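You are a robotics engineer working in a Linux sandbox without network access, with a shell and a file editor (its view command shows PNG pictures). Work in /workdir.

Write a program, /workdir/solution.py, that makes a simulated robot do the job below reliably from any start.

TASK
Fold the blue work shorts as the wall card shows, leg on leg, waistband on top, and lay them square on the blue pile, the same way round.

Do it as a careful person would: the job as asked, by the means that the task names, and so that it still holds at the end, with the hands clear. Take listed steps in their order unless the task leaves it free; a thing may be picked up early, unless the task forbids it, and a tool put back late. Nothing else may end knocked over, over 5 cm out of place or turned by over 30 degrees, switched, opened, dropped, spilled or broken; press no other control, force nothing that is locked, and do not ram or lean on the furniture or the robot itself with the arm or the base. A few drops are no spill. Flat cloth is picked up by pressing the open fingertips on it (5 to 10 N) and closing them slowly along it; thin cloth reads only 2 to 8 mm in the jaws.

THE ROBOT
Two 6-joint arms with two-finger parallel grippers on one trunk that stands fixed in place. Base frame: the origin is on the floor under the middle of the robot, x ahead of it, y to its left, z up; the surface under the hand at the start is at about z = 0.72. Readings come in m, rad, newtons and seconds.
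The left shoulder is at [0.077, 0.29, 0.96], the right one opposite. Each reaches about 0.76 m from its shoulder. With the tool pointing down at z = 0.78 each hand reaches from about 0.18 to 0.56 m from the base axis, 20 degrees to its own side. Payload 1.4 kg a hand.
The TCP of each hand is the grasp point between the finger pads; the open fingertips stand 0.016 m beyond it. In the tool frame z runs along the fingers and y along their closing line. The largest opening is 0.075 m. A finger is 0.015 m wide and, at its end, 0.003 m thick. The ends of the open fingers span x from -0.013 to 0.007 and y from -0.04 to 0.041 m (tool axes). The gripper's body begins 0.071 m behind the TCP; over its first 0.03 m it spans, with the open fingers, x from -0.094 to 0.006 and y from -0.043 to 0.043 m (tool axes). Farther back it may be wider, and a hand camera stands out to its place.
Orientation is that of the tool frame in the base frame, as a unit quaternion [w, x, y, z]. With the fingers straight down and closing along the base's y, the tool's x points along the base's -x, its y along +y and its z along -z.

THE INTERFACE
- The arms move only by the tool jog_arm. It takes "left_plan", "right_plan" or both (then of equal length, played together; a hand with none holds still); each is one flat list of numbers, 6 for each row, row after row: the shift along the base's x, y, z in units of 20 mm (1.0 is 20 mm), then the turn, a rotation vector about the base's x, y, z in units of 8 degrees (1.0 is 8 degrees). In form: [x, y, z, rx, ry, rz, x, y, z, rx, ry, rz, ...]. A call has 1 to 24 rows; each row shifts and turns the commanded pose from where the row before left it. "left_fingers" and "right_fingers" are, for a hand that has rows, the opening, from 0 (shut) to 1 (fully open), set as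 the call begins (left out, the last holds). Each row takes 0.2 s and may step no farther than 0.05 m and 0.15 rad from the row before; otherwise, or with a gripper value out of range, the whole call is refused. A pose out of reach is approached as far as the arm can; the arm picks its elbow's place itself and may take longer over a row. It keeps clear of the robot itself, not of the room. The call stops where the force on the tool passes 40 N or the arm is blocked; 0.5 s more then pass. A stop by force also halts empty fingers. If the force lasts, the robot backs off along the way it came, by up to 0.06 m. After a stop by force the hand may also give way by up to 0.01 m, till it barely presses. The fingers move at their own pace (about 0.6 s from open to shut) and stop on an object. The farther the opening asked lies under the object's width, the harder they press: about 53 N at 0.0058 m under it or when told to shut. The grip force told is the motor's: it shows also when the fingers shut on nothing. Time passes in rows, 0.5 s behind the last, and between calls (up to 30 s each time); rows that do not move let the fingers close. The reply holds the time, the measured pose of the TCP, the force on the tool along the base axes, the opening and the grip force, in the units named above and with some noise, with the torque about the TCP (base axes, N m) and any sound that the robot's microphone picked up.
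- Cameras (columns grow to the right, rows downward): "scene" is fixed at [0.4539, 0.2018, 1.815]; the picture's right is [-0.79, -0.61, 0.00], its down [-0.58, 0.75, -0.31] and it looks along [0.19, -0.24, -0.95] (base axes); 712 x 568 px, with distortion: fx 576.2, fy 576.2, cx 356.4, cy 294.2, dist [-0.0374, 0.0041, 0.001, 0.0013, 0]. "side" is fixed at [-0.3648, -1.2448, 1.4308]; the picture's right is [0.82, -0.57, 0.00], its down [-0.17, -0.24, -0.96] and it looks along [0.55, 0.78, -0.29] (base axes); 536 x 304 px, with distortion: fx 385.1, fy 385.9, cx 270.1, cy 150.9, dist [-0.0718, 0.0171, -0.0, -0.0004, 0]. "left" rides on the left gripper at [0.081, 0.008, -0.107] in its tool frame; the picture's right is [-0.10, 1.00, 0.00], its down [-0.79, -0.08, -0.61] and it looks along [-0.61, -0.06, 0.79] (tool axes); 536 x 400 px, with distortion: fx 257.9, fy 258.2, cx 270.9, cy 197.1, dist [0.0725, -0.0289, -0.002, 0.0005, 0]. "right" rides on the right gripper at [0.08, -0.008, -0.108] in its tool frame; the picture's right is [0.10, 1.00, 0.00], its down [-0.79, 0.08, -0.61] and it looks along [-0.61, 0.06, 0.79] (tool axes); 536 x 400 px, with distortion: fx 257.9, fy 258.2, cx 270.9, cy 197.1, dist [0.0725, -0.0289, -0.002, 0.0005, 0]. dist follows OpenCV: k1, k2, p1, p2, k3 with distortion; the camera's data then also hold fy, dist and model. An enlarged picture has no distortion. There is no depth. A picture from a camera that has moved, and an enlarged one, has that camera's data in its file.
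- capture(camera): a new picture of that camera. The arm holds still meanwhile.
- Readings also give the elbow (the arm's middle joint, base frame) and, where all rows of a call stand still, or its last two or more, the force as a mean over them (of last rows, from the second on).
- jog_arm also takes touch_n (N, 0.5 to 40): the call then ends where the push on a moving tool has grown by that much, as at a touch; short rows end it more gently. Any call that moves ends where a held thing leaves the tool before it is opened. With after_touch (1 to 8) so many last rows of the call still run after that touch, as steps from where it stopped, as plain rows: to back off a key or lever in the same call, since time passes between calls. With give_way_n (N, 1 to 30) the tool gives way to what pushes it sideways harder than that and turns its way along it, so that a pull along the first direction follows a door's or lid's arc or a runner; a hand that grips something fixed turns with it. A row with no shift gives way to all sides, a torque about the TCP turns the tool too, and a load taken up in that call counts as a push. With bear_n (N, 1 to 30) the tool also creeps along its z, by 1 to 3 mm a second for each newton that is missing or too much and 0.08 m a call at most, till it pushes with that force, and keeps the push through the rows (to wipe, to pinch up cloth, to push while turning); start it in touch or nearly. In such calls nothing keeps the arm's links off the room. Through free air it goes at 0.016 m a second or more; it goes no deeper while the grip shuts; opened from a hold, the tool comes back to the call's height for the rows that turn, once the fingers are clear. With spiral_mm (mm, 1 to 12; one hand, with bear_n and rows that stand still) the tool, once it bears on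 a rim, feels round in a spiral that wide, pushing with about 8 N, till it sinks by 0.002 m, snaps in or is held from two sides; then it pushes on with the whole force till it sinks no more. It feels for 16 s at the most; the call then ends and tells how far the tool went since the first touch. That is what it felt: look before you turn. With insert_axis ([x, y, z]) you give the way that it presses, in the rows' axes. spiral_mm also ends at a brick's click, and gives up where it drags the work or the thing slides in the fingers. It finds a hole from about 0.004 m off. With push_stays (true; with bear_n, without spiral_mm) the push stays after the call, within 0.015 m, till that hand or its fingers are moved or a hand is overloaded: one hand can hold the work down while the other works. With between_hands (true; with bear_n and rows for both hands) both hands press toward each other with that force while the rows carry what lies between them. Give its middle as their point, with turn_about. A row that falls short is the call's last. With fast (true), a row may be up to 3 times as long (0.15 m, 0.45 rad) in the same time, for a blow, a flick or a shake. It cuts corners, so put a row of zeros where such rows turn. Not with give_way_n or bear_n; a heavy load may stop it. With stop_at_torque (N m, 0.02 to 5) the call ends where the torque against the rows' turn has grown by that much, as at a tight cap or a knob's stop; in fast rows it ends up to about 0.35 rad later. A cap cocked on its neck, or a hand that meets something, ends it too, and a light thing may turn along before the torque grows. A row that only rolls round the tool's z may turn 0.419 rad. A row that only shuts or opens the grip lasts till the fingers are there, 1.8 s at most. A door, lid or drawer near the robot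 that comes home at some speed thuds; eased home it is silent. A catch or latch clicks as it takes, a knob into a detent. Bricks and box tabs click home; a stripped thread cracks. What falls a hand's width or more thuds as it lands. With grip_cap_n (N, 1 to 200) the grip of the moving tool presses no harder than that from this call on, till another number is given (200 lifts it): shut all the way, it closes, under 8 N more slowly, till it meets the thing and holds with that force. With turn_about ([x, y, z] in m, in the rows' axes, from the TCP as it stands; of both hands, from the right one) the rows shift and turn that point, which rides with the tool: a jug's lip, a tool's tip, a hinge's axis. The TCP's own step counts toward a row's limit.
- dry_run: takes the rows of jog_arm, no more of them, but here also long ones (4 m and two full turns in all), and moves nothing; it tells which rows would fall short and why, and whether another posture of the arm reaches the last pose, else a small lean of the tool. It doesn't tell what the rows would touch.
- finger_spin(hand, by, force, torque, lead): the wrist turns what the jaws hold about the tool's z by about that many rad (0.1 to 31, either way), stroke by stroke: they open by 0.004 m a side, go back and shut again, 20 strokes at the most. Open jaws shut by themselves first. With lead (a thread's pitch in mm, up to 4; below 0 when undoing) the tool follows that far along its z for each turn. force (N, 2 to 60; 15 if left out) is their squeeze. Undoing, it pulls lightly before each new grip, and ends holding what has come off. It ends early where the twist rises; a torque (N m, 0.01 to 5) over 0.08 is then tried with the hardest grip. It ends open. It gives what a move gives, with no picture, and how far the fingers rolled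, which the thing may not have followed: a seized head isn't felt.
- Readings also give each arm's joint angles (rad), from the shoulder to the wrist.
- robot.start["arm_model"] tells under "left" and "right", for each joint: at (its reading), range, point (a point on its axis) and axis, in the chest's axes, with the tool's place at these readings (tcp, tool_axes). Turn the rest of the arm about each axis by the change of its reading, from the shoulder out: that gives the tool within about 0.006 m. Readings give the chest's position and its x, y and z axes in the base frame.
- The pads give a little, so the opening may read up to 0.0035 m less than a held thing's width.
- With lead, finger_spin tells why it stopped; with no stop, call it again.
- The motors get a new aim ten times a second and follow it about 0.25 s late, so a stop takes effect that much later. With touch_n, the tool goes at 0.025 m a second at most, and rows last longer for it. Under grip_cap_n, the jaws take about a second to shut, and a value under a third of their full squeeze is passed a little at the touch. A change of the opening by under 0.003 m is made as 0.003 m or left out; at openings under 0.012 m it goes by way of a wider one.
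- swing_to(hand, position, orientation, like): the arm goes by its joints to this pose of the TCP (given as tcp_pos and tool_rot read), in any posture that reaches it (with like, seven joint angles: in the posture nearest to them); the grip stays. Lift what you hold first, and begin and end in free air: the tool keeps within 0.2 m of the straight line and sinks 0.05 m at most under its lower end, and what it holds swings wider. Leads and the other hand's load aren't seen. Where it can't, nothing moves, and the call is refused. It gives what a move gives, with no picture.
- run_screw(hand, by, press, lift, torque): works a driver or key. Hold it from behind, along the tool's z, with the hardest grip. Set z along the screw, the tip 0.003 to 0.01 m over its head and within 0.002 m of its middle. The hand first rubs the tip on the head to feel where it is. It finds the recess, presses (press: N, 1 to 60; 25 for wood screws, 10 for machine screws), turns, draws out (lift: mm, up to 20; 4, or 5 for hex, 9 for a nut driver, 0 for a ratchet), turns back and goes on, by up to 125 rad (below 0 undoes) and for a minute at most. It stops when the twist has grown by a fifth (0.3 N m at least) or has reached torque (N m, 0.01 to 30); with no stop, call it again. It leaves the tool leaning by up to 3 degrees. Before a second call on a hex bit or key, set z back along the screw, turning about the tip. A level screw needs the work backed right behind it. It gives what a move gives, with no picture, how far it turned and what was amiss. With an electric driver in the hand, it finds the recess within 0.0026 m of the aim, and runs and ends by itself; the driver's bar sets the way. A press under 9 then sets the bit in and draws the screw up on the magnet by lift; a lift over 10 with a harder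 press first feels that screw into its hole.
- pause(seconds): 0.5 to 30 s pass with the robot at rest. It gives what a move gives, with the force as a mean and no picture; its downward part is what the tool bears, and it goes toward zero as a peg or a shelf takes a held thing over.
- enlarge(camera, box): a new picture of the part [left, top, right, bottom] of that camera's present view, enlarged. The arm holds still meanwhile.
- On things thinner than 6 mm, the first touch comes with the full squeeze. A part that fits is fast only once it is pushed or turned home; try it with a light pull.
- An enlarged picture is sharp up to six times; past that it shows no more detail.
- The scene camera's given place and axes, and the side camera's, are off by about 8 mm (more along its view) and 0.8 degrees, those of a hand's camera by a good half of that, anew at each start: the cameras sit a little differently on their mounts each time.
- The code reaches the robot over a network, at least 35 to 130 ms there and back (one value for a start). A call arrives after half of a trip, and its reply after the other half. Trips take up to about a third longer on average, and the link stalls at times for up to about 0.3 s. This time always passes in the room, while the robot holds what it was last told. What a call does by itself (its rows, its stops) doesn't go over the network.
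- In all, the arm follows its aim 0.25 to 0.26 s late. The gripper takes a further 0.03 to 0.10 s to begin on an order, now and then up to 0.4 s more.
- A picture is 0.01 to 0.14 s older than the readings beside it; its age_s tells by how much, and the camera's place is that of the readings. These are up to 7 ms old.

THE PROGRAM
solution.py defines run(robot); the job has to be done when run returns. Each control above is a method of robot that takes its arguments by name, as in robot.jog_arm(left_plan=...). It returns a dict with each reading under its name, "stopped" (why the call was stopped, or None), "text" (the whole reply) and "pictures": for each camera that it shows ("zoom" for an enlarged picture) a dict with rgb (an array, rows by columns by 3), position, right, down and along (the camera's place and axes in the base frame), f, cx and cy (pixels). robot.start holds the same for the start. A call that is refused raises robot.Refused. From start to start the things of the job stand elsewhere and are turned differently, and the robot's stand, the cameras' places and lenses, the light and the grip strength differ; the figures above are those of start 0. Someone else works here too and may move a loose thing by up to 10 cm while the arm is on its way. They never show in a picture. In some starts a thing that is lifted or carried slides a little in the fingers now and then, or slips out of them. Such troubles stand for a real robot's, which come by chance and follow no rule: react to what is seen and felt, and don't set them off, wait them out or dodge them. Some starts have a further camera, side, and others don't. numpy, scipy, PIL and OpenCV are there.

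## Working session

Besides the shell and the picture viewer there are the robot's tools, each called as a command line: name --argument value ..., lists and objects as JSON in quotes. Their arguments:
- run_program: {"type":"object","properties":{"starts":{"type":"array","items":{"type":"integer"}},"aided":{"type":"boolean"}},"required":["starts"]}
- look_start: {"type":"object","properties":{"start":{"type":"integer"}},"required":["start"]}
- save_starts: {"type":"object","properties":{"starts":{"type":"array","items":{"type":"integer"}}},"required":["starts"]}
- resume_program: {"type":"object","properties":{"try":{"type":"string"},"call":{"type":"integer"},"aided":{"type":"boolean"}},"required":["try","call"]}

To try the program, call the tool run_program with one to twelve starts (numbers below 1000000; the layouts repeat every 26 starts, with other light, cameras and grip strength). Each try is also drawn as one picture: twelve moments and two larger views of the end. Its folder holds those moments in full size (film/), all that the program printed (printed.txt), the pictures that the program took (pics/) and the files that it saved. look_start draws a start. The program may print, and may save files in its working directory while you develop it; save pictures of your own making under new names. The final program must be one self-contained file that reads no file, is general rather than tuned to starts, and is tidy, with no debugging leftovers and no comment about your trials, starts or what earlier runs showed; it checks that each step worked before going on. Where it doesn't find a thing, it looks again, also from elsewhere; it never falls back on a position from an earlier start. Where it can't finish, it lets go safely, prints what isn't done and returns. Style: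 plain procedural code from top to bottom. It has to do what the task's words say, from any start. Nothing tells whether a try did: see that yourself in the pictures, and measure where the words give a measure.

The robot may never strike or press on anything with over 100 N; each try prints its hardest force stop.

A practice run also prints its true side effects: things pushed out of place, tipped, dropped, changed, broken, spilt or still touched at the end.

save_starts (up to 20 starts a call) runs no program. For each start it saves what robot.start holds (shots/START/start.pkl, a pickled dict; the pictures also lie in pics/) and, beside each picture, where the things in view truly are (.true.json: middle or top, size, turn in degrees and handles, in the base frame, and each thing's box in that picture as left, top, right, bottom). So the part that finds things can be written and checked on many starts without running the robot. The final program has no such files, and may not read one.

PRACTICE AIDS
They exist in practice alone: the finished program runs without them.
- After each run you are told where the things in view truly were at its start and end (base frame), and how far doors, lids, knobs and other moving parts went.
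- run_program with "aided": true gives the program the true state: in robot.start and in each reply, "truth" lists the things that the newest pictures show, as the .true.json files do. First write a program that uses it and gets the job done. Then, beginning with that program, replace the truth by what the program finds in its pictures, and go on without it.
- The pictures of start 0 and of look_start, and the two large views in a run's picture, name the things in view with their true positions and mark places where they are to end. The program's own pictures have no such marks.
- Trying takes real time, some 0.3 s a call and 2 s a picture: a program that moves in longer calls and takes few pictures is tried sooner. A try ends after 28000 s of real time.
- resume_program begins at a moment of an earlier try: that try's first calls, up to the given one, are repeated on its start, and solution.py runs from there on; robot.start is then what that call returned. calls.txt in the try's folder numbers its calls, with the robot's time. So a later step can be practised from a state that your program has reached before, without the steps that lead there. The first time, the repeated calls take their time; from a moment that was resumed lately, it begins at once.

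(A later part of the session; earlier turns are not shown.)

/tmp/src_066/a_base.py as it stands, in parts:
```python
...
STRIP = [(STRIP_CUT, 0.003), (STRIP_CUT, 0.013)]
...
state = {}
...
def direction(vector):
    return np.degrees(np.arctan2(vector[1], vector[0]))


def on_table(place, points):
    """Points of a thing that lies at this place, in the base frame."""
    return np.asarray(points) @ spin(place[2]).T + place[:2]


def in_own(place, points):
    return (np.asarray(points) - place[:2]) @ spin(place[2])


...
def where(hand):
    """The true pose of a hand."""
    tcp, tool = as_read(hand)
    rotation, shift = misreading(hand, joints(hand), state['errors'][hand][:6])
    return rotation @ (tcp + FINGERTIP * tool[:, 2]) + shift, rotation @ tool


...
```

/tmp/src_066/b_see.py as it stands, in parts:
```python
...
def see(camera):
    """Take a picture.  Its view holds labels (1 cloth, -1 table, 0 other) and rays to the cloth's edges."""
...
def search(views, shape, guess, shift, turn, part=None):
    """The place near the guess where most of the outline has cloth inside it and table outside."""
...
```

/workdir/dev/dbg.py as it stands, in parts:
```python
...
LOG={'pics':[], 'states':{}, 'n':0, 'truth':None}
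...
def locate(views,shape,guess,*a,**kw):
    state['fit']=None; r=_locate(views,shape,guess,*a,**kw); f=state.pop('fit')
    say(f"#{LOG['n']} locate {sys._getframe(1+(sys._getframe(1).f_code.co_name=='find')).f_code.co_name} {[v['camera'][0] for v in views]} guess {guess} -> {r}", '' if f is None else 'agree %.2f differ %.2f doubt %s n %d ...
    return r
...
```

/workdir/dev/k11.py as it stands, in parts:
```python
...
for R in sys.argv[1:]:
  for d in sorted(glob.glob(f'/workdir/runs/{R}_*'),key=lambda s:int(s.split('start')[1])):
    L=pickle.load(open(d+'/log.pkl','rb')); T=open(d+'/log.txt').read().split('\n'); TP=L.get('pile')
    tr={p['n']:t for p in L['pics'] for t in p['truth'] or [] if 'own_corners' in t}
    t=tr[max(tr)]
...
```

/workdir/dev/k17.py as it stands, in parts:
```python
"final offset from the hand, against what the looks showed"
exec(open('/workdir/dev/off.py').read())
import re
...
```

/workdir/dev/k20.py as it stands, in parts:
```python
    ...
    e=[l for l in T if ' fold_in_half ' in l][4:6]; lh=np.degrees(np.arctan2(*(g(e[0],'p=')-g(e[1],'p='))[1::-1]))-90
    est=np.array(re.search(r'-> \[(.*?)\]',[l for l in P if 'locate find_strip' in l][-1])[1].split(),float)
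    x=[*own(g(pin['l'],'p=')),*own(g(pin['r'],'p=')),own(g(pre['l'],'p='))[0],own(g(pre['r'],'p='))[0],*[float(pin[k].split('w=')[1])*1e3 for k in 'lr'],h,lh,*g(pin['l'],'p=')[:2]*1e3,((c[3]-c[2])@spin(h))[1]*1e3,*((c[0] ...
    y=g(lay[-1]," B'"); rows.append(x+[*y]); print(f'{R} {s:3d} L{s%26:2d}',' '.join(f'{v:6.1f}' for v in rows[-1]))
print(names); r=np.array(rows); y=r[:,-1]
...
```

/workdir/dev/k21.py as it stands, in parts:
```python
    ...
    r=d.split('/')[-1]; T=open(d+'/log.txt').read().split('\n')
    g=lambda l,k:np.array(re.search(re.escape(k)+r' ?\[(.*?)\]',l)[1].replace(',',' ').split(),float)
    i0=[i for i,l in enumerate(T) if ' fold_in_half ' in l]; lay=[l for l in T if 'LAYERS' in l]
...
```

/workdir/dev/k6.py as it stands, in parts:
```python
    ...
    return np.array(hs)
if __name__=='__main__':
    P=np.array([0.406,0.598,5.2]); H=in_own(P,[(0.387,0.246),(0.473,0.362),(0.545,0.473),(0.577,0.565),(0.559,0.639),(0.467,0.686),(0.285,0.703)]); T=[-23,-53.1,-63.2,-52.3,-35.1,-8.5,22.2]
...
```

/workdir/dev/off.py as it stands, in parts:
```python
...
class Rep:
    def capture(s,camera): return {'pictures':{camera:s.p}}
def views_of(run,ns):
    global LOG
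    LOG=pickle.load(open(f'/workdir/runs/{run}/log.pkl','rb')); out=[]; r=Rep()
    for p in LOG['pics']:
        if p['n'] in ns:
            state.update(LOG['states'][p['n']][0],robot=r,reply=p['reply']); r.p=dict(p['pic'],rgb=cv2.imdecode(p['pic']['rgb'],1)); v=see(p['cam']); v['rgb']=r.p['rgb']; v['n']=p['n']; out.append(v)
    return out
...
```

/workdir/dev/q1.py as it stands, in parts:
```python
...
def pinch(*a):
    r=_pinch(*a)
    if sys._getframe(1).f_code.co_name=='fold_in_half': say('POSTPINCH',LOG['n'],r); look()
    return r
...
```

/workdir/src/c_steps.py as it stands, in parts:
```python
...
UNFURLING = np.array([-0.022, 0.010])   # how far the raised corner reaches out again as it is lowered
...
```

run_program --starts '[323,317,315,331,335,322,325,330,321,337,313,314]' --aided true

```text
start 323: the program ran to its end; ended at 237 s after 181 calls; force stops 0; side effects: none; picture: runs/072_start323/film.png
truly, at the start (base frame, m): blue work shorts middle [0.421, 0.045, 0.723], its own corners (two of the hem, then the upper outer ends) [[0.183, 0.362, 0.726], [0.183, -0.272, 0.726], [0.662, -0.154, 0.727], [0.662, 0.239, 0.731]], the middle of its top edge [0.663, 0.045, 0.722], 100% lying open; folded blue work shorts middle [0.394, 0.563, 0.744], turned -82.0 degrees; folded blue work shorts middle [0.376, 0.564, 0.728], turned -84.0 degrees
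truly, at the end (base frame, m): blue work shorts middle [0.379, 0.58, 0.761], its own corners (two of the hem, then the upper outer ends) [[0.459, 0.408, 0.756], [0.498, 0.431, 0.753], [0.538, 0.543, 0.755], [0.53, 0.559, 0.772]], the middle of its top edge [0.496, 0.736, 0.758], 32% lying open; folded blue work shorts middle [0.394, 0.563, 0.744], turned -82.0 degrees; folded blue work shorts middle [0.376, 0.564, 0.728], turned -84.0 degrees
truly, parts that move: door lever turns from 0 (shut) to 40 (open) degrees: -0 at the start, -0 to -0 on the way, -0 at the end
The shorts lie folded on the pile.

start 317: the program ran to its end; ended at 233 s after 185 calls; force stops 0; side effects: none; picture: runs/072_start317/film.png
truly, at the start (base frame, m): blue work shorts middle [0.548, 0.026, 0.723], its own corners (two of the hem, then the upper outer ends) [[0.315, 0.346, 0.727], [0.306, -0.288, 0.727], [0.787, -0.176, 0.727], [0.792, 0.217, 0.731]], the middle of its top edge [0.79, 0.022, 0.722], 100% lying open; folded blue work shorts middle [0.485, 0.569, 0.744], turned -93.0 degrees
truly, at the end (base frame, m): blue work shorts middle [0.474, 0.596, 0.76], its own corners (two of the hem, then the upper outer ends) [[0.515, 0.409, 0.759], [0.534, 0.423, 0.76], [0.627, 0.532, 0.754], [0.613, 0.517, 0.764]], the middle of its top edge [0.635, 0.708, 0.775], 32% lying open; folded blue work shorts middle [0.485, 0.569, 0.744], turned -93.0 degrees; folded blue work shorts middle [0.464, 0.572, 0.728], turned -96.0 degrees; door lever middle [0.039, 0.816, 1.021], turned to -0.0 degrees (shut 0.0, open 40.0)
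truly, parts that move: door lever turns from 0 (shut) to 40 (open) degrees: -0 at the start, -0 to -0 on the way, -0 at the end
The shorts lie folded on the pile.

start 315: the program ran to its end; ended at 233 s after 181 calls; force stops 0; side effects: none; picture: runs/072_start315/film.png
truly, at the start (base frame, m): blue work shorts middle [0.477, 0.014, 0.723], its own corners (two of the hem, then the upper outer ends) [[0.225, 0.32, 0.726], [0.254, -0.314, 0.726], [0.727, -0.173, 0.727], [0.709, 0.219, 0.731]], the middle of its top edge [0.719, 0.025, 0.722], 100% lying open
truly, at the end (base frame, m): blue work shorts middle [0.476, 0.565, 0.761], its own corners (two of the hem, then the upper outer ends) [[0.514, 0.388, 0.754], [0.531, 0.384, 0.755], [0.623, 0.481, 0.756], [0.611, 0.488, 0.771]], the middle of its top edge [0.647, 0.672, 0.765], 31% lying open; folded blue work shorts middle [0.489, 0.534, 0.744], turned -99.0 degrees; folded blue work shorts middle [0.473, 0.544, 0.728], turned -102.0 degrees
truly, parts that move: door lever turns from 0 (shut) to 40 (open) degrees: -0 at the start, -0 to -0 on the way, -0 at the end
The shorts lie folded on the pile.

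start 331: the program ran to its end; ended at 224 s after 181 calls; force stops 0; side effects: none; picture: runs/072_start331/film.png
truly, at the start (base frame, m): blue work shorts middle [0.434, 0.077, 0.723], its own corners (two of the hem, then the upper outer ends) [[0.202, 0.398, 0.726], [0.191, -0.236, 0.726], [0.672, -0.126, 0.727], [0.679, 0.267, 0.731]], the middle of its top edge [0.676, 0.073, 0.722], 100% lying open
truly, at the end (base frame, m): blue work shorts middle [0.392, 0.627, 0.761], its own corners (two of the hem, then the upper outer ends) [[0.474, 0.466, 0.754], [0.492, 0.465, 0.759], [0.548, 0.572, 0.757], [0.542, 0.587, 0.769]], the middle of its top edge [0.531, 0.767, 0.759], 31% lying open; folded blue work shorts middle [0.406, 0.598, 0.744], turned -85.0 degrees; folded blue work shorts middle [0.387, 0.597, 0.728], turned -87.0 degrees
truly, parts that move: door lever turns from 0 (shut) to 40 (open) degrees: -0 at the start, -0 to -0 on the way, -0 at the end
The shorts lie folded on the pile.

start 335: the program ran to its end; ended at 223 s after 181 calls; force stops 0; side effects: none; picture: runs/072_start335/film.png
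truly, at the start (base frame, m): blue work shorts middle [0.418, 0.023, 0.723], its own corners (two of the hem, then the upper outer ends) [[0.174, 0.335, 0.726], [0.187, -0.299, 0.726], [0.664, -0.171, 0.726], [0.655, 0.222, 0.731]], the middle of its top edge [0.66, 0.028, 0.722], 100% lying open; folded blue work shorts middle [0.365, 0.561, 0.744], turned -99.0 degrees; folded blue work shorts middle [0.349, 0.571, 0.728], turned -102.0 degrees
truly, at the end (base frame, m): blue work shorts middle [0.355, 0.595, 0.761], its own corners (two of the hem, then the upper outer ends) [[0.352, 0.398, 0.765], [0.403, 0.424, 0.764], [0.489, 0.507, 0.754], [0.488, 0.498, 0.766]], the middle of its top edge [0.532, 0.681, 0.771], 32% lying open; folded blue work shorts middle [0.365, 0.561, 0.744], turned -99.0 degrees; folded blue work shorts middle [0.349, 0.571, 0.728], turned -102.0 degrees
truly, parts that move: door lever turns from 0 (shut) to 40 (open) degrees: -0 at the start, -0 to -0 on the way, -0 at the end
The shorts lie folded on the pile.

start 322: the program ran to its end; ended at 227 s after 181 calls; force stops 0; side effects: none; picture: runs/072_start322/film.png
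truly, at the start (base frame, m): blue work shorts middle [0.441, -0.037, 0.723], its own corners (two of the hem, then the upper outer ends) [[0.216, 0.289, 0.726], [0.191, -0.345, 0.726], [0.675, -0.245, 0.727], [0.689, 0.148, 0.731]], the middle of its top edge [0.683, -0.046, 0.722], 100% lying open; folded blue work shorts middle [0.345, 0.532, 0.744], turned -87.0 degrees; folded blue work shorts middle [0.325, 0.53, 0.728], turned -90.0 degrees
truly, at the end (base frame, m): blue work shorts middle [0.332, 0.556, 0.761], its own corners (two of the hem, then the upper outer ends) [[0.387, 0.381, 0.753], [0.433, 0.394, 0.75], [0.487, 0.496, 0.758], [0.484, 0.518, 0.77]], the middle of its top edge [0.476, 0.691, 0.756], 32% lying open; folded blue work shorts middle [0.345, 0.532, 0.744], turned -87.0 degrees; folded blue work shorts middle [0.325, 0.53, 0.728], turned -90.0 degrees
truly, parts that move: door lever turns from 0 (shut) to 40 (open) degrees: -0 at the start, -0 to -0 on the way, -0 at the end
The shorts lie folded on the pile.

start 325: the program ran to its end; ended at 232 s after 181 calls; force stops 0; side effects: none; picture: runs/072_start325/film.png
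truly, at the start (base frame, m): blue work shorts middle [0.462, -0.086, 0.723], its own corners (two of the hem, then the upper outer ends) [[0.215, 0.224, 0.726], [0.234, -0.41, 0.726], [0.709, -0.277, 0.727], [0.697, 0.115, 0.731]], the middle of its top edge [0.704, -0.079, 0.722], 100% lying open
truly, at the end (base frame, m): blue work shorts middle [0.312, 0.488, 0.761], its own corners (two of the hem, then the upper outer ends) [[0.367, 0.311, 0.75], [0.416, 0.34, 0.751], [0.471, 0.43, 0.756], [0.464, 0.443, 0.767]], the middle of its top edge [0.457, 0.626, 0.761], 32% lying open; folded blue work shorts middle [0.33, 0.48, 0.744], turned -86.0 degrees; folded blue work shorts middle [0.311, 0.478, 0.728], turned -89.0 degrees
truly, parts that move: door lever turns from 0 (shut) to 40 (open) degrees: -0 at the start, -0 to -0 on the way, -0 at the end
The shorts lie folded on the pile.

start 330: the program ran to its end; ended at 235 s after 181 calls; force stops 0; side effects: none; picture: runs/072_start330/film.png
truly, at the start (base frame, m): blue work shorts middle [0.441, -0.081, 0.723], its own corners (two of the hem, then the upper outer ends) [[0.192, 0.227, 0.727], [0.214, -0.406, 0.727], [0.689, -0.271, 0.727], [0.675, 0.121, 0.731]], the middle of its top edge [0.683, -0.073, 0.722], 100% lying open; folded blue work shorts middle [0.366, 0.474, 0.744], turned -95.0 degrees
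truly, at the end (base frame, m): blue work shorts middle [0.352, 0.497, 0.761], its own corners (two of the hem, then the upper outer ends) [[0.388, 0.315, 0.763], [0.412, 0.325, 0.761], [0.494, 0.421, 0.755], [0.496, 0.42, 0.771]], the middle of its top edge [0.519, 0.606, 0.769], 31% lying open; folded blue work shorts middle [0.366, 0.474, 0.744], turned -95.0 degrees; folded blue work shorts middle [0.346, 0.48, 0.728], turned -97.0 degrees
truly, parts that move: door lever turns from 0 (shut) to 40 (open) degrees: -0 at the start, -0 to -0 on the way, -0 at the end
The shorts lie folded on the pile.

start 321: the program ran to its end; ended at 241 s after 181 calls; force stops 0; side effects: none; picture: runs/072_start321/film.png
truly, at the start (base frame, m): blue work shorts middle [0.496, 0.024, 0.723], its own corners (two of the hem, then the upper outer ends) [[0.252, 0.336, 0.726], [0.264, -0.298, 0.726], [0.741, -0.17, 0.727], [0.733, 0.223, 0.731]], the middle of its top edge [0.738, 0.029, 0.722], 100% lying open
truly, at the end (base frame, m): blue work shorts middle [0.374, 0.617, 0.76], its own corners (two of the hem, then the upper outer ends) [[0.426, 0.435, 0.757], [0.45, 0.454, 0.757], [0.535, 0.567, 0.754], [0.525, 0.555, 0.764]], the middle of its top edge [0.525, 0.749, 0.77], 32% lying open; folded blue work shorts middle [0.388, 0.593, 0.744], turned -88.0 degrees; folded blue work shorts middle [0.369, 0.59, 0.728], turned -91.0 degrees; door lever middle [-0.011, 0.816, 1.021], turned to -0.0 degrees (shut 0.0, open 40.0)
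truly, parts that move: door lever turns from 0 (shut) to 40 (open) degrees: -0 at the start, -0 to -0 on the way, -0 at the end
The shorts lie folded on the pile.

start 337: the program ran to its end; ended at 235 s after 181 calls; force stops 0; side effects: none; picture: runs/072_start337/film.png
truly, at the start (base frame, m): blue work shorts middle [0.459, -0.13, 0.723], its own corners (two of the hem, then the upper outer ends) [[0.233, 0.195, 0.727], [0.21, -0.438, 0.727], [0.693, -0.337, 0.727], [0.707, 0.056, 0.731]], the middle of its top edge [0.701, -0.139, 0.722], 100% lying open; folded blue work shorts middle [0.445, 0.401, 0.744], turned -84.0 degrees; folded blue work shorts middle [0.427, 0.401, 0.728], turned -87.0 degrees
truly, at the end (base frame, m): blue work shorts middle [0.422, 0.418, 0.76], its own corners (two of the hem, then the upper outer ends) [[0.506, 0.252, 0.762], [0.517, 0.265, 0.765], [0.581, 0.391, 0.755], [0.579, 0.369, 0.765]], the middle of its top edge [0.556, 0.558, 0.775], 31% lying open; folded blue work shorts middle [0.445, 0.401, 0.744], turned -84.0 degrees; folded blue work shorts middle [0.427, 0.401, 0.728], turned -87.0 degrees
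truly, parts that move: door lever turns from 0 (shut) to 40 (open) degrees: -0 at the start, -0 to -0 on the way, -0 at the end
The shorts lie folded on the pile.

start 313: the program ran to its end; ended at 225 s after 181 calls; force stops 0; side effects: none; picture: runs/072_start313/film.png
truly, at the start (base frame, m): blue work shorts middle [0.457, -0.032, 0.723], its own corners (two of the hem, then the upper outer ends) [[0.203, 0.272, 0.727], [0.236, -0.361, 0.726], [0.708, -0.218, 0.727], [0.688, 0.174, 0.731]], the middle of its top edge [0.699, -0.02, 0.722], 100% lying open; folded blue work shorts middle [0.486, 0.506, 0.744], turned -86.0 degrees; folded blue work shorts middle [0.467, 0.505, 0.728], turned -89.0 degrees
truly, at the end (base frame, m): blue work shorts middle [0.468, 0.524, 0.761], its own corners (two of the hem, then the upper outer ends) [[0.535, 0.343, 0.753], [0.558, 0.356, 0.757], [0.624, 0.475, 0.756], [0.621, 0.486, 0.771]], the middle of its top edge [0.607, 0.669, 0.761], 32% lying open; folded blue work shorts middle [0.486, 0.506, 0.744], turned -86.0 degrees; folded blue work shorts middle [0.467, 0.505, 0.728], turned -89.0 degrees; door lever middle [-0.011, 0.766, 1.021], turned to -0.0 degrees (shut 0.0, open 40.0)
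truly, parts that move: door lever turns from 0 (shut) to 40 (open) degrees: -0 at the start, -0 to -0 on the way, -0 at the end
The shorts lie folded on the pile.

start 314: the program ran to its end; ended at 223 s after 181 calls; force stops 0; side effects: none; picture: runs/072_start314/film.png
truly, at the start (base frame, m): blue work shorts middle [0.459, -0.123, 0.723], its own corners (two of the hem, then the upper outer ends) [[0.221, 0.194, 0.726], [0.222, -0.441, 0.726], [0.701, -0.321, 0.727], [0.7, 0.072, 0.731]], the middle of its top edge [0.701, -0.123, 0.722], 100% lying open
truly, at the end (base frame, m): blue work shorts middle [0.394, 0.469, 0.761], its own corners (two of the hem, then the upper outer ends) [[0.442, 0.301, 0.753], [0.473, 0.292, 0.757], [0.541, 0.399, 0.757], [0.543, 0.421, 0.772]], the middle of its top edge [0.544, 0.597, 0.755], 31% lying open; folded blue work shorts middle [0.419, 0.443, 0.744], turned -89.0 degrees; folded blue work shorts middle [0.4, 0.44, 0.728], turned -91.0 degrees; door lever middle [-0.011, 0.666, 1.021], turned to -0.0 degrees (shut 0.0, open 40.0)
truly, parts that move: door lever turns from 0 (shut) to 40 (open) degrees: -0 at the start, -0 to -0 on the way, -0 at the end
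The shorts lie folded on the pile.
```

```bash
cd /workdir; python dev/k11.py 072 | cut -c1-170; cat > dev/k23.py <<'E'
import sys,glob,re,pickle,numpy as np
np.set_printoptions(precision=2,suppress=True,linewidth=200)
def spin(a): c,s=np.cos(np.radians(a)),np.sin(np.radians(a)); return np.array([[c,-s],[s,c]])
def dirn(v): return np.degrees(np.arctan2(v[1],v[0]))
g=lambda l,k:np.array(re.search(re.escape(k)+r' ?\[(.*?)\]',l)[1].replace(',',' ').split(),float)
def load(R):
  for d in sorted(glob.glob(f'/workdir/runs/{R}_*'),key=lambda s:int(s.split('start')[1])%26):
    T=open(d+'/log.txt').read().split('\n'); L=pickle.load(open(d+'/log.pkl','rb')); fr=L['frame']
    if not any('POSTPINCH' in l for l in T): continue
    n={k:int([l for l in T if l.startswith(k)][-1].split()[1]) for k in('POSTPINCH','TENT','LAID')}
    tr={p['n']:t for p in L['pics'] for t in p['truth'] or [] if 'own_corners' in t}
    def geo(k):
        t=tr[k]; P=np.array(t['own_corners']+[t['neck']]+t['corners'])[:,:2]@spin(fr[2]).T+fr[:2]; return P
    def hands(k):
        return [g([l for l in T if re.match(r'#(\d+) \S+ +t=.* %s p='%h,l) and int(l.split()[0][1:])<=k][-1],'p=')[:2] for h in 'lr']
    pre=max(k for k in tr if k<n['POSTPINCH'])
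    yield d,T,L,n,geo,hands,pre,max(tr)
def width(P):
    B,B1,A1,A,N=P[:5]; h=dirn(N-(A+A1)/2)-90; q=(P-N)@spin(h)*1e3; return -min(q[0,1],q[1,1]),-q[1,1]
if __name__=='__main__':
  rows=[]
  for R in sys.argv[1:]:
    for d,T,L,n,geo,hands,pre,last in load(R):
        out=[]
        for k,kh in ((pre,n['POSTPINCH']-1),(n['POSTPINCH']+1,)*2,(n['TENT']+1,)*2):
            P=geo(k); l,r=hands(kh); hl=dirn(l-r)-90; B,B1,A1,A,N=P[:5]; K=P[5:]; HL=K[np.argmin(K[:,0]-K[:,1])]
            out+=[dirn(N-(A+A1)/2)-90-hl,dirn(HL-B1)-90-hl,dirn(A1-B1)-14.2-hl]
        y=[width(geo(n['LAID']+1))[1],*width(geo(last))]
        rows.append(out+y); print(d.split('/')[-1],'L%2d'%(int(d.split('start')[1])%26),' '.join(f'{v:6.1f}' for v in rows[-1]))
  r=np.array(rows); print(r.mean(0),r.std(0))
  for j in (9,10):
    for c in [(0,),(1,),(2,),(0,1),(0,1,2),(3,),(4,),(5,),(3,4),(3,4,5),(6,),(7,),(8,),(6,7),(6,7,8),(9,)]:
        A=np.c_[r[:,c]-r[:,c].mean(0),np.ones(len(r))]; b=np.linalg.lstsq(A,r[:,j],rcond=None)[0]; print(j,c,round(np.sqrt(((r[:,j]-A@b)**2).sum()/(len(r)-A.shape[1])),1),b)
E
python dev/k23.py 072
```

```text
072_start313 headings [ 0.7 -0.4  1.3] edges [ 2. -8. -3. -3.] size [-6.  5.] mid [-1. -5.] centre [-17.  19.] nl [-137.  156.] nr [-131. -126.] own [-95. 116.] top 0.784
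072_start314 headings [-1.6 -2.8 -3.1] edges [ -6.   7. -10.   6.] size [-13.  -7.] mid [-8.  6.] centre [-25.  26.] nl [-130.  164.] nr [-145. -108.] own [-90. 126.] top
072_start315 headings [-0.1  2.4  0.9] edges [-5. 17.  2.  3.] size [  4. -16.] mid [-1.  8.] centre [-18.  29.] nl [-144.  149.] nr [-140. -106.] own [-92. 114.] top 0.7
072_start317 headings [-1.7 -3.3 -5.4] edges [-6.  0.  5.  3.] size [ 7. -3.] mid [2. 1.] centre [-12.  26.] nl [-120.  162.] nr [-145. -112.] own [-97. 118.] top 0.779
072_start321 headings [-0.5 -1.4 -1.4] edges [ 3. -1.  7. -1.] size [ 3. -3.] mid [ 6. -2.] centre [-13.  24.] nl [-130.  158.] nr [-136. -124.] own [-92. 123.] top 0.779
072_start322 headings [-0.   0.6 -0.4] edges [ 4.  6.  1. -2.] size [-2. -8.] mid [2. 2.] centre [-12.  25.] nl [-133.  149.] nr [-135. -116.] own [-92.  98.] top 0.782
072_start323 headings [3.6 1.9 0.4] edges [ 9. -4.  1.  1.] size [-7.  2.] mid [ 2. -5.] centre [-12.  19.] nl [-130.  148.] nr [-128. -125.] own [-88. 106.] top 0.783
072_start325 headings [-0.8  0.9 -0.1] edges [ -4. -13.  -2. -22.] size [ 2. -9.] mid [ -3. -17.] centre [-17.   9.] nl [-142.  132.] nr [-143. -132.] own [-89. 106.] top
072_start330 headings [-2.4 -2.4 -1.1] edges [ 3.  2.  2. -2.] size [ -6. -11.] mid [-0. -2.] centre [-16.  22.] nl [-130.  156.] nr [-136. -126.] own [-85. 121.] top 0.7
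072_start331 headings [-0.7 -0.1 -1.4] edges [ 1. 19.  0.  1.] size [ -1. -17.] mid [ 1. 11.] centre [-11.  30.] nl [-132.  158.] nr [-138.  -96.] own [-93. 112.] top 0.7
072_start335 headings [-4.7 -4.5 -6.5] edges [-15.  -5.   7.   7.] size [1. 4.] mid [-5. -0.] centre [-15.  32.] nl [-122.  166.] nr [-154. -109.] own [-78. 136.] top 0.7
072_start337 headings [ 1.7 -1.6 -1.8] edges [-2.  4. -5. -6.] size [ -3. -10.] mid [-3. -1.] centre [-21.  19.] nl [-132.  152.] nr [-141. -124.] own [-92. 118.] top 0.7
[-0.5 -0.9 -1.5 -1.7 -5.9 -0.6 -0.5] [2.  2.1 2.3 5.3 7.  3.6 6.8]
072_start313 L 1   -0.6   -2.1   -0.6    0.3    1.0    1.7   -1.5   -0.8    2.9  307.6  319.0  307.9
072_start314 L 2    0.6   -1.0    0.2   -1.4   -5.3   -1.0   -2.4   -4.9    0.7  302.1  305.7  305.7
072_start315 L 3    0.7   -0.7    0.3   -1.1   -1.0    1.1   -3.2   -3.2    1.7  300.4  302.7  302.7
072_start317 L 5    0.2   -0.5    0.7   -0.7   -1.3    0.6   -2.9   -1.1    2.0  287.3  307.8  292.3
072_start321 L 9    0.9    0.4    0.7    1.0   -0.5    1.5   -0.2    0.1    3.3  290.6  311.3  292.9
072_start322 L10    1.2   -0.9   -0.5    2.3   -0.7    2.0   -0.8   -2.7    2.0  291.5  305.0  294.4
072_start323 L11    2.7   -1.8   -0.5    5.6    1.4    4.4    2.9   -1.6    3.6  294.1  313.8  299.2
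072_start325 L13    1.3   -1.7   -0.8    1.6   -3.7    1.0   -1.8   -6.7   -0.5  275.1  309.5  283.3
072_start330 L18    0.9   -0.7    0.8   -0.1   -0.7    1.7   -1.8   -1.7    2.1  291.8  305.4  292.4
072_start331 L19    0.2   -1.3   -1.1   -1.0    1.5    1.7   -2.8   -0.4    2.2  295.7  298.3  298.3
072_start335 L23    2.9   -0.7    0.8    3.9   -1.1    3.4    1.5   -3.4    2.5  277.8  317.6  280.2
072_start337 L25   -0.5   -2.1   -1.0   -0.9   -2.0    0.4   -2.4   -1.9    1.8  285.8  296.6  285.2
[  0.88  -1.08  -0.08   0.79  -1.04   1.55  -1.29  -2.35   2.01 291.66 307.72 294.54] [1.02 0.7  0.71 2.12 1.9  1.31 1.8  1.88 1.06 9.05 6.67 8.36]
9 (0,) 8.8 [ -4.08 291.66]
9 (1,) 9.9 [ -1.19 291.66]
9 (2,) 9.9 [ -0.71 291.66]
9 (0, 1) 9.3 [ -4.08   0.   291.66]
9 (0, 1, 2) 9.7 [ -4.43  -2.73   3.45 291.66]
9 (3,) 9.3 [ -1.53 291.66]
9 (4,) 9.5 [  1.31 291.66]
9 (5,) 9.7 [ -1.29 291.66]
9 (3, 4) 8.8 [ -2.12   2.06 291.66]
9 (3, 4, 5) 8.7 [  1.95   5.15  -9.31 291.66]
9 (6,) 9.6 [ -1.15 291.66]
9 (7,) 9.2 [  1.82 291.66]
9 (8,) 9.3 [  2.96 291.66]
9 (6, 7) 9.3 [ -1.32   1.92 291.66]
9 (6, 7, 8) 7.3 [ -6.82  -6.91  19.6  291.66]
9 (9,) 0.0 [  1.   291.66]
10 (0,) 6.5 [  3.   307.72]
10 (1,) 7.3 [  0.3  307.72]
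10 (2,) 6.9 [  3.04 307.72]
10 (0, 1) 6.8 [  3.08  -0.6  307.72]
10 (0, 1, 2) 6.4 [  2.39  -6.     6.83 307.72]
10 (3,) 5.7 [  1.96 307.72]
10 (4,) 7.2 [  0.63 307.72]
10 (5,) 6.3 [  2.58 307.72]
10 (3, 4) 6.0 [  1.98  -0.08 307.72]
10 (3, 4, 5) 6.3 [  2.98   0.68  -2.3  307.72]
10 (6,) 5.6 [  2.39 307.72]
10 (7,) 7.3 [ -0.05 307.72]
10 (8,) 6.8 [  2.19 307.72]
10 (6, 7) 5.9 [  2.41  -0.24 307.72]
10 (6, 7, 8) 6.0 [  1.05  -2.42   4.84 307.72]
10 (9,) 7.3 [ -0.01 307.72]
```

```bash
cd /workdir && cat > solution.py <<'E'
def run(robot):
    r=robot.capture(camera='scene')
    print({k:robot.start[k] for k in ('left_tcp_pos','right_tcp_pos','left_width','right_width')})
    print([t for t in r['truth'] if 'own_corners' in t])
    robot.capture(camera='left'); robot.capture(camera='right')
    try: robot.capture(camera='side')
    except Exception: pass
E
```

```text
(no output)
```

resume_program --try "069_start213" --call 145 --aided true

```text
start 213: the program ran to its end; ended at 185 s after 4 calls; force stops 0; side effects: work shorts is still touched; picture: runs/073_start213/film.png
truly, at the start (base frame, m): blue work shorts middle [0.548, 0.026, 0.723], its own corners (two of the hem, then the upper outer ends) [[0.315, 0.346, 0.727], [0.306, -0.288, 0.727], [0.787, -0.176, 0.727], [0.792, 0.217, 0.731]], the middle of its top edge [0.79, 0.022, 0.722], 100% lying open; folded blue work shorts middle [0.485, 0.569, 0.744], turned -93.0 degrees
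truly, at the end (base frame, m): blue work shorts middle [0.633, -0.006, 0.94], its own corners (two of the hem, then the upper outer ends) [[0.53, -0.13, 0.88], [0.535, -0.153, 0.868], [0.618, -0.075, 0.791], [0.642, -0.078, 0.804]], the middle of its top edge [0.731, 0.073, 0.792], 10% lying open
{'left_tcp_pos': [0.6607, 0.0973, 1.0508], 'right_tcp_pos': [0.5721, -0.0959, 1.0368], 'left_width': 0.0078, 'right_width': 0.0064}
[{'name': 'blue work shorts', 'centre': [0.641, -0.011, 0.941], 'corners': [[0.568, -0.17, 0.87], [0.758, 0.049, 0.803], [0.672, 0.124, 1.038], [0.547, -0.103, 1.055]], 'top_z': 1.055, 'own_corners': [[0.562, -0.144, 0.878], [0.568, -0.17, 0.87], [0.636, -0.085, 0.794], [0.657, -0.086, 0.808]], 'lies_open': 0.11, 'neck': [0.748, 0.065, 0.797]}]
```

resume_program --try "066_start213" --call 153 --aided true

```text
start 213: the program ran to its end; ended at 189 s after 4 calls; force stops 0; side effects: work shorts is still touched; picture: runs/074_start213/film.png
truly, at the start (base frame, m): blue work shorts middle [0.548, 0.026, 0.723], its own corners (two of the hem, then the upper outer ends) [[0.315, 0.346, 0.727], [0.306, -0.288, 0.727], [0.787, -0.176, 0.727], [0.792, 0.217, 0.731]], the middle of its top edge [0.79, 0.022, 0.722], 100% lying open; folded blue work shorts middle [0.485, 0.569, 0.744], turned -93.0 degrees
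truly, at the end (base frame, m): blue work shorts middle [0.494, 0.056, 0.744], its own corners (two of the hem, then the upper outer ends) [[0.288, -0.065, 0.742], [0.284, -0.091, 0.722], [0.691, -0.028, 0.724], [0.68, -0.026, 0.739]], the middle of its top edge [0.715, 0.161, 0.735], 40% lying open; folded blue work shorts middle [0.485, 0.569, 0.744], turned -93.0 degrees; folded blue work shorts middle [0.464, 0.572, 0.728], turned -96.0 degrees
{'left_tcp_pos': [0.488, 0.155, 0.8075], 'right_tcp_pos': [0.4367, -0.0537, 0.8058], 'left_width': 0.0075, 'right_width': 0.007}
[{'name': 'blue work shorts', 'centre': [0.494, 0.056, 0.744], 'corners': [[0.691, -0.028, 0.724], [0.715, 0.161, 0.735], [0.326, 0.189, 0.722], [0.284, -0.091, 0.722]], 'top_z': 0.817, 'own_corners': [[0.288, -0.065, 0.742], [0.284, -0.091, 0.722], [0.691, -0.028, 0.724], [0.681, -0.026, 0.739]], 'lies_open': 0.41, 'neck': [0.715, 0.161, 0.735]}]
```

```bash
cd /workdir && python -c "
import cv2,numpy as np,glob
def z(d,n,box=None,k=1):
    im=cv2.imread('runs/'+d+'/pics/'+n)
    if box: im=im[box[1]:box[3],box[0]:box[2]]
    im=cv2.resize(im,(420,420),interpolation=cv2.INTER_CUBIC)
    return np.clip(im.astype(float)*1.5,0,255).astype(np.uint8)
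a=[z('066_start213',n,(40,140,400,500)) for n in ('176_scene.png','180_scene.png','183_scene.png')]
fs=sorted(f.split('/')[-1] for f in glob.glob('runs/069_start213/pics/*scene.png'))[-4:-1]; print(fs)
b=[z('069_start213',n,(40,140,400,500)) for n in fs]
cv2.imwrite('out/a.png',np.vstack([np.hstack(a),np.hstack(b)]))
"
```

```text
['168_scene.png', '172_scene.png', '175_scene.png']
```

View /workdir/out/a.png

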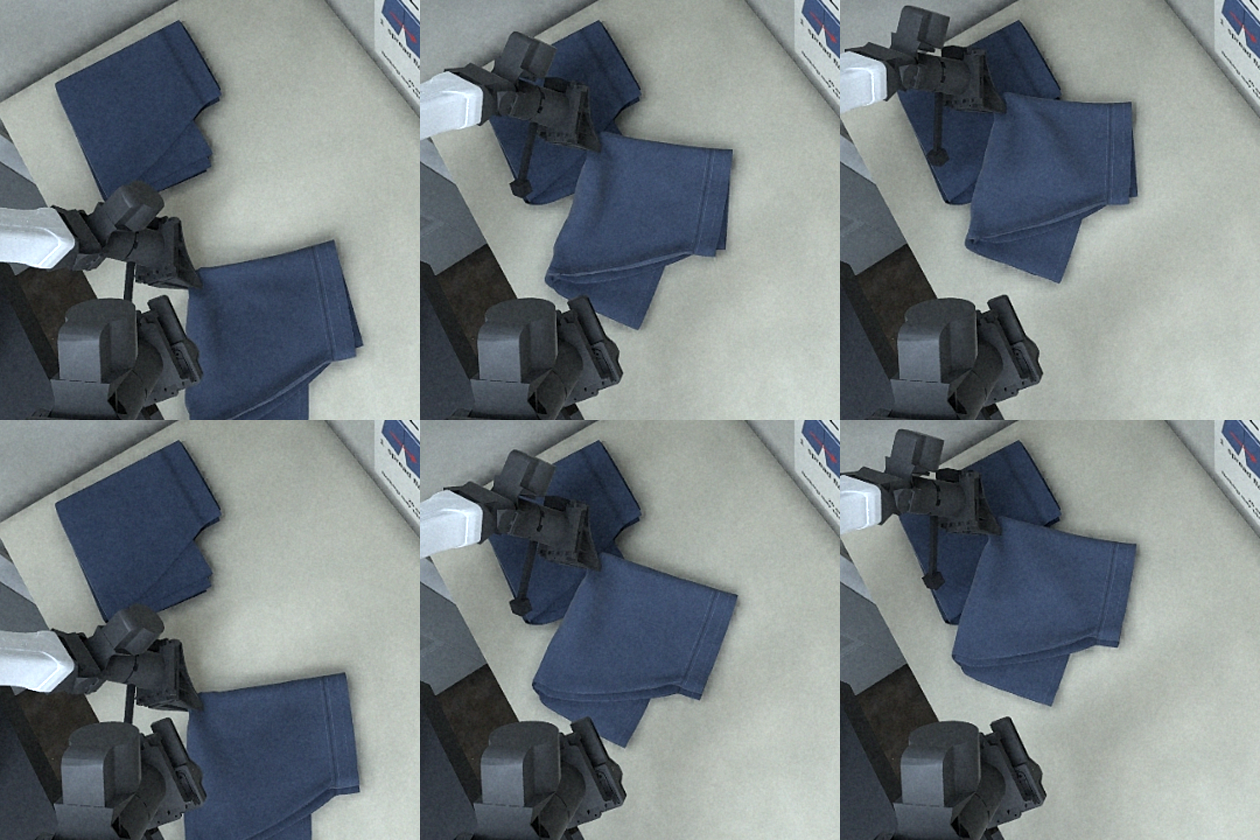

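```bash
cd /workdir && cat > dev/k24.py <<'E'
"error budget of the final v placing"
exec(open('/workdir/dev/off.py').read())
import re,itertools
g=lambda l,k:np.array(re.search(re.escape(k)+r' ?\[(.*?)\]',l)[1].replace(',',' ').split(),float)
rows=[]; names='pu pv ph px py seen_u seen_v askew seen1_u seen1_v askew1 own_u own_v end_u end_v end_z t_u t_v wL'.split()
for R in sys.argv[1:]:
  for d in sorted(glob.glob(f'/workdir/runs/{R}_*'),key=lambda s:int(s.split('start')[1])%26):
    L=pickle.load(open(d+'/log.pkl','rb')); T=open(d+'/log.txt').read().split('\n'); TP=L.get('pile'); fr=L['frame']
    tr={p['n']:t for p in L['pics'] for t in p['truth'] or [] if 'own_corners' in t}; t=tr[max(tr)]
    if t['lies_open']>0.4: continue
    P=L['states'][max(L['states'])][0]['pile']; TPf=np.r_[on_table(fr,TP[:2]),TP[2]+fr[2]]
    pe=np.r_[in_own(TPf,P[:2])*1e3,P[2]-TPf[2]]
    o=in_own(TP,np.array(t['own_corners']+[t['neck']]+t['corners'])[:,:2])*1e3; B,B1,A1,A,N=o[:5]; K=o[5:]; nl=K[np.argmin(K[:,0]-K[:,1])]
    h=np.mean([direction(N-(A+A1)/2)-90,direction(N-nl)]); q=o@spin(h); size=q.max(0)-q.min(0); mid=spin(h)@((q.max(0)+q.min(0))/2)
    loc=[(i,l) for i,l in enumerate(T) if re.match(r'#\d+ locate lay_on_pile \[.s., .r.\]',l)]; seen=[]
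    if any('None' in l for i,l in loc): print(d,'None'); continue
    for i,l in loc[::-1]:
        pk=np.array(re.search(r'-> \[(.*?)\]',l)[1].split(),float); hp=g([x for x in T[:i] if ' l p=' in x][-1],'p='); seen+=[*in_own(pk,hp[:2])*1e3,P[2]-pk[2]]
    i,l=loc[-1]; n=int(l.split()[0][1:]); tt=tr[max(k for k in tr if k<=n)]; c=on_table(fr,tt['centre'][:2]); pk=np.array(re.search(r'-> \[(.*?)\]',l)[1].split(),float)
    own=np.array(re.findall(r'\[(.*?)\]',[l for l in T if l.startswith('TOW')][-1])[1].split(),float)*1e3
    e=[l for l in T if re.match(r'#\d+ lay_on_pile .* l p=',l)][0]; hp=g(e,'p='); end=in_own(P,hp[:2])*1e3-own-UNFURLING*1e3
    rows.append([*pe,*P[:2]*1e3,*seen,*own,*end,hp[2]*1e3,*in_own(pk,c)*1e3,float(e.split('w=')[1])*1e3,*mid,h,size[1]-317])
    if '-q' not in os.environ.get('Q',''): pass
    print(d.split('/')[-1][:3],'L%2d'%(int(d.split('start')[1])%26),' '.join(f'{v:4.0f}' for v in rows[-1]))
r=np.array(rows); print(names); print(r.mean(0).round(1)); print(r.std(0).round(1)); pickle.dump((names,r),open('/tmp/k24.pkl','wb'))
X=r[:,:-4]
for j,nm in ((-3,'mid v'),(-4,'mid u'),(-2,'heading')):
  y=r[:,j]; print(nm,y.std().round(1))
  for m in (1,2,3):
    res=[]
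    for c in itertools.combinations(range(len(names)),m):
        A=np.c_[X[:,c]-X[:,c].mean(0),np.ones(len(y))]; b=np.linalg.lstsq(A,y,rcond=None)[0]; res.append(((y-A@b).std(),[names[k] for k in c],b))
    [print('  ',round(a,1),n,b.round(2)) for a,n,b in sorted(res,key=lambda t:t[0])[:3]]
E
sed -i 's/^import re,itertools/import re,itertools,os/' dev/k24.py; python dev/k24.py 063 069 072 062
```

```text
063 L 5   -1    9   -1  476  578 -102  126   38  -95  116   45  -99  120   -0    2  775   -9   20    6   -1   -3    3   19
063 L 6   -3    6   -0  406  521  -90  121   34  -89  113   45  -91  118    2    0  774  -10   10    8   -1    2   -0   -9
063 L 9   -1   17   -0  375  608  -94  120   26  -94  111   35  -89  121    5    1  774  -10    5    8    4    5   -2  -22
063 L10   -1   -4   -0  352  529  -92  108   31  -87  103   34  -91  110    6    0  776   -3    8    6    2  -11   -3  -10
063 L11   -3   -4    1  394  561  -81  105   37  -82   97   46  -89  105    5    5  778    1    9    6    6    3    4    0
063 L13    0   -8    0  332  474  -85  109   20  -85  102   26  -83  115    5    3  775  -14    8    6   -9   -9   -6   -6
063 L15   -1    2    0  386  417  -90  115   33  -88  110   39  -91  114    3    3  774  -10    9    7   -5   -2   -0   -7
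063 L18   -1    6    0  359  478  -94  121   21  -90  115   24  -87  124    1   -0  771  -10   13    9   -6   -4   -4  -14
063 L19   -1   -2    0  406  597  -93  110   38  -91  108   46  -95  109    5    3  780   -8   15    6    4    7    2  -10
063 L23   -3    4   -0  351  569  -91  114   18  -88  105   19  -85  121    6    3  775   -4   12    6    5    2   -3  -10
063 L24   -1    3   -0  370  423  -90  120   34  -89  111   39  -91  118    1   -0  773  -10   14    7   -8    0   -2  -15
063 L25   -2    5   -0  438  400  -90  113   37  -85  111   43  -93  111    5    1  776    2    6    7    4   -9   -0  -17
069 L 3   -1    2   -0  488  534  -89  119   31  -85  116   38  -89  118    2    3  777   -7   17    7    3    9    2  -13
069 L 5   -3    7   -0  476  573 -103  124   41  -98  115   50 -100  118    4    3  776  -10   20    8   -4   -1    0    1
069 L11   -3   -5    1  392  564  -83  124   34  -82  118   41  -88  121    1    1  774   -6   16    7   -7   -9   -4   -4
072 L 1   -2    3   -0  483  507  -92  122   41  -90  115   53  -95  116    5    2  778   -8   13    7   -1   -5    0    5
072 L 2   -4    5    0  408  446  -90  129   32  -89  120   40  -90  126    3    2  774  -13   17    7   -8    6   -2   -7
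072 L 3   -1    1   -0  487  534  -91  115   33  -90  110   41  -92  114    2    2  776   -8   14    6   -1    8    1  -16
072 L 5   -2   11   -1  481  576 -105  121   34 -103  109   46  -97  118    4    3  777  -10   14    6    2    1   -3   -3
072 L 9   -1   15   -0  374  608  -97  123   28  -95  114   36  -92  123    5    2  775  -10   10    6    6   -2   -1   -3
072 L10   -2   -3   -0  350  530  -91   93   34  -88   86   37  -92   98    7    5  780   -4    6    6    2    2    0   -8
072 L11   -3   -5    1  392  562  -80  105   35  -80   99   44  -88  106    6    3  777    2    9    7    2   -5    3    2
072 L13    2   -7    0  334  473  -89  103   31  -89   95   36  -89  106    5    2  774   -5    8    7   -3  -17    0   -9
072 L18   -2    5    0  358  479  -91  116   20  -88  111   23  -85  121    2    2  774  -11    9    7   -0   -2   -2  -11
072 L19   -0    0    0  408  599  -94  111   33  -94  110   42  -93  112    7    3  780  -11   12    6    1   11   -0  -17
072 L23   -4    3   -0  349  570  -82  131   11  -82  126   10  -78  136    5    1  774  -11   19    7   -5   -0   -5    4
072 L25   -4    9   -0  432  406  -92  122   35  -89  112   46  -92  118    3    2  775   -9    9    7   -3   -1    0  -10
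062 L 0   -2    2   -0  402  532  -89  125   31  -89  117   40  -90  122    7    2  777  -12   14    7   -1    2   -2    1
062 L 9    2    1   -0  380  593 -101  128   29  -99  120   35  -94  126    6    1  776   -8   10    6    6  -17   -4   -3
062 L 9    1    1   -0  380  592  -97  127   30  -91  120   35  -92  125    3    1  776   -7   13    7   10  -12   -1    1
062 L11   -2   -5    1  394  561  -88   95   44  -83   91   49  -95   96    5    5  779   -1   -3    5   -5   -5    0  -38
062 L18   -3    6    0  358  480 -101  113   25  -97  109   29  -91  116    2    1  775  -11   10    6    6    1   -1  -11
062 L18   -1    6    0  359  478  -89  121   21  -85  114   23  -85  124    3    2  774  -11    8    8   -2   -5   -2    5
062 L19   -1   -1    0  406  597  -93   94   38  -92   92   47  -94   97    5    3  777   -2    3    7    6    1    5  -20
062 L20   -3    4   -0  429  564  -88  115   33  -86  109   41  -90  115    3    1  775   -6   13    7    5   10    1   -5
062 L21   -1   -1    0  402  435  -94  111   34  -97  101   43  -93  111    4    3  774  -11   13    6    0    5    1  -12
062 L23   -3    4   -0  350  569  -87  117   19  -82  114   18  -84  122    5    1  774   -3    7    7   -2   -9   -3    4
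062 L24   -1    3   -0  370  423  -82  108   31  -81  104   37  -87  110    2    1  774   -3    8    7   -1    0    1  -12
062 L25   -1    6   -0  439  400  -82  123   32  -81  115   43  -87  121    7    2  775   -4   12    6    6   -4    3   -2
['pu', 'pv', 'ph', 'px', 'py', 'seen_u', 'seen_v', 'askew', 'seen1_u', 'seen1_v', 'askew1', 'own_u', 'own_v', 'end_u', 'end_v', 'end_z', 't_u', 't_v', 'wL']
[ -1.6   2.6  -0.1 398.2 521.6 -91.1 115.8  31.  -88.8 109.4  37.5 -90.4 115.9   4.1   2.  775.6  -7.3  11.1   6.8   0.2  -1.5  -0.6  -7.1]
[ 1.4  5.5  0.4 44.6 65.1  6.   9.4  7.   5.5  8.6  9.5  4.3  8.3  1.9  1.3  2.   4.1  4.6  0.7  4.7  6.6  2.4  9.5]
mid v 6.6
   6.1 ['pu'] [-1.77 -1.46]
   6.2 ['px'] [ 0.05 -1.46]
   6.3 ['end_v'] [ 1.47 -1.46]
   5.7 ['pu', 'px'] [-1.57  0.05 -1.46]
   5.9 ['pu', 't_u'] [-1.89 -0.42 -1.46]
   5.9 ['pv', 'end_v'] [ 0.46  2.08 -1.46]
   4.9 ['pv', 'seen_v', 't_v'] [ 0.82 -0.71  1.19 -1.46]
   5.3 ['pv', 'own_v', 't_v'] [ 0.64 -0.57  0.85 -1.46]
   5.4 ['pu', 'end_z', 't_u'] [-1.99  1.21 -0.61 -1.46]
mid u 4.7
   4.3 ['t_u'] [0.46 0.22]
   4.3 ['end_z'] [0.91 0.22]
   4.3 ['py'] [0.03 0.22]
   3.6 ['seen1_u', 't_u'] [-0.47  0.76  0.22]
   3.8 ['seen_u', 't_u'] [-0.36  0.66  0.22]
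   3.9 ['pv', 't_u'] [0.32 0.61 0.22]
   3.4 ['askew', 'seen1_u', 't_u'] [-0.2  -0.58  0.95  0.22]
   3.4 ['seen1_u', 'own_u', 't_u'] [-0.75  0.42  0.96  0.22]
   3.5 ['seen1_u', 'own_v', 't_u'] [-0.52  0.17  1.    0.22]
heading 2.4
   1.8 ['askew'] [ 0.22 -0.57]
   1.8 ['askew1'] [ 0.16 -0.57]
   1.9 ['own_v'] [-0.17 -0.57]
   1.5 ['px', 'own_v'] [ 0.02 -0.17 -0.57]
   1.6 ['askew1', 't_u'] [ 0.14  0.22 -0.57]
   1.6 ['px', 'seen_v'] [ 0.03 -0.15 -0.57]
   1.5 ['px', 'own_v', 't_u'] [ 0.02 -0.13  0.14 -0.57]
   1.5 ['px', 'seen_u', 'own_v'] [ 0.03  0.06 -0.16 -0.57]
   1.5 ['px', 'seen1_u', 'own_v'] [ 0.03  0.06 -0.16 -0.57]
```

```bash
cd /workdir && ls runs/067_start213/pics runs/071_start213/pics runs/074_start213/pics | tr '\n' ' '; cat runs/067_start213/pics/*scene.json | head -c 600; cat > dev/k25.py <<'E'
exec(open('/workdir/dev/off.py').read())
import re,json
PARTS={'waist':(0.3,0.6,-0.4,0.1),'leg':(-0.1,0.15,-0.4,0.1)}
def feat(pre,post,strip,hl0,hl1):
    out=[]
    for k,part in PARTS.items():
        a=locate(pre,STRIP,strip,0.02,4,part); sh=-0.015 if k=='waist' else 0.035
        b=locate(post,STRIP,np.r_[on_table(strip,(sh,0)),strip[2]],0.03,10,part)
        out+=[np.nan if a is None else a[2]-hl0, np.nan if b is None else b[2]-hl1]
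    return out
def hl(reply):
    state['reply']=reply; return direction(where('left')[0]-where('right')[0])-90
for d in sorted(glob.glob('/workdir/runs/072_*'),key=lambda s:int(s.split('start')[1])%26):
    r=d.split('/')[-1]; T=open(d+'/log.txt').read().split('\n'); l=[l for l in T if l.startswith('POSTPINCH')][0]; n=int(l.split()[1]); strip=np.array(re.search(r'\[(.*)\]',l)[1].split(),float)
    V=views_of(r,[n-5,n-4,n-3,n+1,n+2,n+3]); assert V[0]['camera']=='scene' and len(V)==6
    h0,h1=hl(LOG['states'][n-1][1]),hl(LOG['states'][n][1])
    f=feat(V[:1],V[3:4],strip,h0,h1); f2=feat(V[:3],V[3:],strip,h0,h1)
    print(r,np.round(f,1),np.round(f2,1),round(f[1]-f[0],1),round(f2[1]-f2[0],1))
V=views_of('069_start213',[138]); R=Rep(); state['robot']=R
def fromfile(p):
    j=json.load(open(p.replace('.png','.json'))); R.p=dict([q for q in LOG['pics'] if q['n']==138][0]['pic'],rgb=cv2.imread(p)[:,:,::-1].copy()); return see('scene')
strip=np.array([0.274,0.227,-10.0])
print('069',np.round(feat(V,[fromfile(sorted(glob.glob('/workdir/runs/071_start213/pics/*scene.png'))[-1])],strip,hl(LOG['states'][142][1]),hl(LOG['states'][143][1])),1))
print('066',np.round(feat([fromfile('/workdir/runs/066_start213/pics/164_scene.png')],[fromfile(sorted(glob.glob('/workdir/runs/067_start213/pics/*scene.png'))[-1])],strip,hl(LOG['states'][142][1])-0.65,hl(LOG['states'][143][1])-2.8),1))
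E
python dev/k25.py
```

```text
runs/067_start213/pics: 178_scene.json 178_scene.png 179_left.json 179_left.png 180_right.json 180_right.png  runs/071_start213/pics: 169_scene.json 169_scene.png 170_left.json 170_left.png 171_right.json 171_right.png  runs/074_start213/pics: 180_scene.json 180_scene.png 181_left.json 181_left.png 182_right.json 182_right.png 183_side.json 183_side.png {"position": [0.5354, -0.0895, 1.8032], "right": [0.8157, -0.5785, 0.0], "down": [-0.5457, -0.7695, -0.3318], "along": [0.192, 0.2707, -0.9433], "f": 539.6, "cx": 356.4, "cy": 294.2, "fy": 539.6, "dist": [-0.0374, 0.0041, 0.001, 0.0013, 0], "model": "radial", "age_s": 0.098}072_start313 [-1.9 -1.2 -1.1  0.5] [-1.3 -2.1 -0.7  3.5] 0.7 -0.8
072_start314 [ 0.6 -1.7 -0.8 -5.4] [ 1.9 -1.5 -0.  -5.9] -2.3 -3.5
072_start315 [-0.2 -1.5 -0.  -0.9] [-0.1 -2.1  0.5 -0.9] -1.3 -2.1
072_start317 [-2.5 -4.1 -1.1 -2.2] [ 0.  -3.3 -1.1 -3.3] -1.7 -3.4
072_start321 [-0.9 -0.6 -0.9 -1.5] [-2.1 -2.6 -0.8  0.1] 0.3 -0.5
072_start322 [ 0.5  2.  -0.5 -1.1] [-0.   2.7 -0.1 -1. ] 1.5 2.7
072_start323 [ 2.3  5.1 -1.4  0.5] [-0.1  2.9 -0.6 -0.4] 2.7 3.0
072_start325 [ 1.  -0.3 -1.5 -5.2] [-1.7 -1.6 -0.6 -5.8] -1.3 0.1
072_start330 [ 0.9 -0.6 -0.7 -1.7] [-2.4 -4.2 -0.8 -4.9] -1.5 -1.8
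072_start331 [-0.8 -1.  -0.7  1.5] [-0.4 -2.4 -0.1  1.9] -0.2 -2.0
072_start335 [ 1.7  2.6 -0.4 -2.2] [ 1.9  4.2 -0.5 -4.1] 0.9 2.3
072_start337 [-3.5 -2.4 -1.7  2.1] [-4.7 -5.5 -1.8  1.9] 1.1 -0.8
069 [-1.4 -2.  -2.3 -1.8]
066 [-1.2  3.4 -1.   0.1]
```

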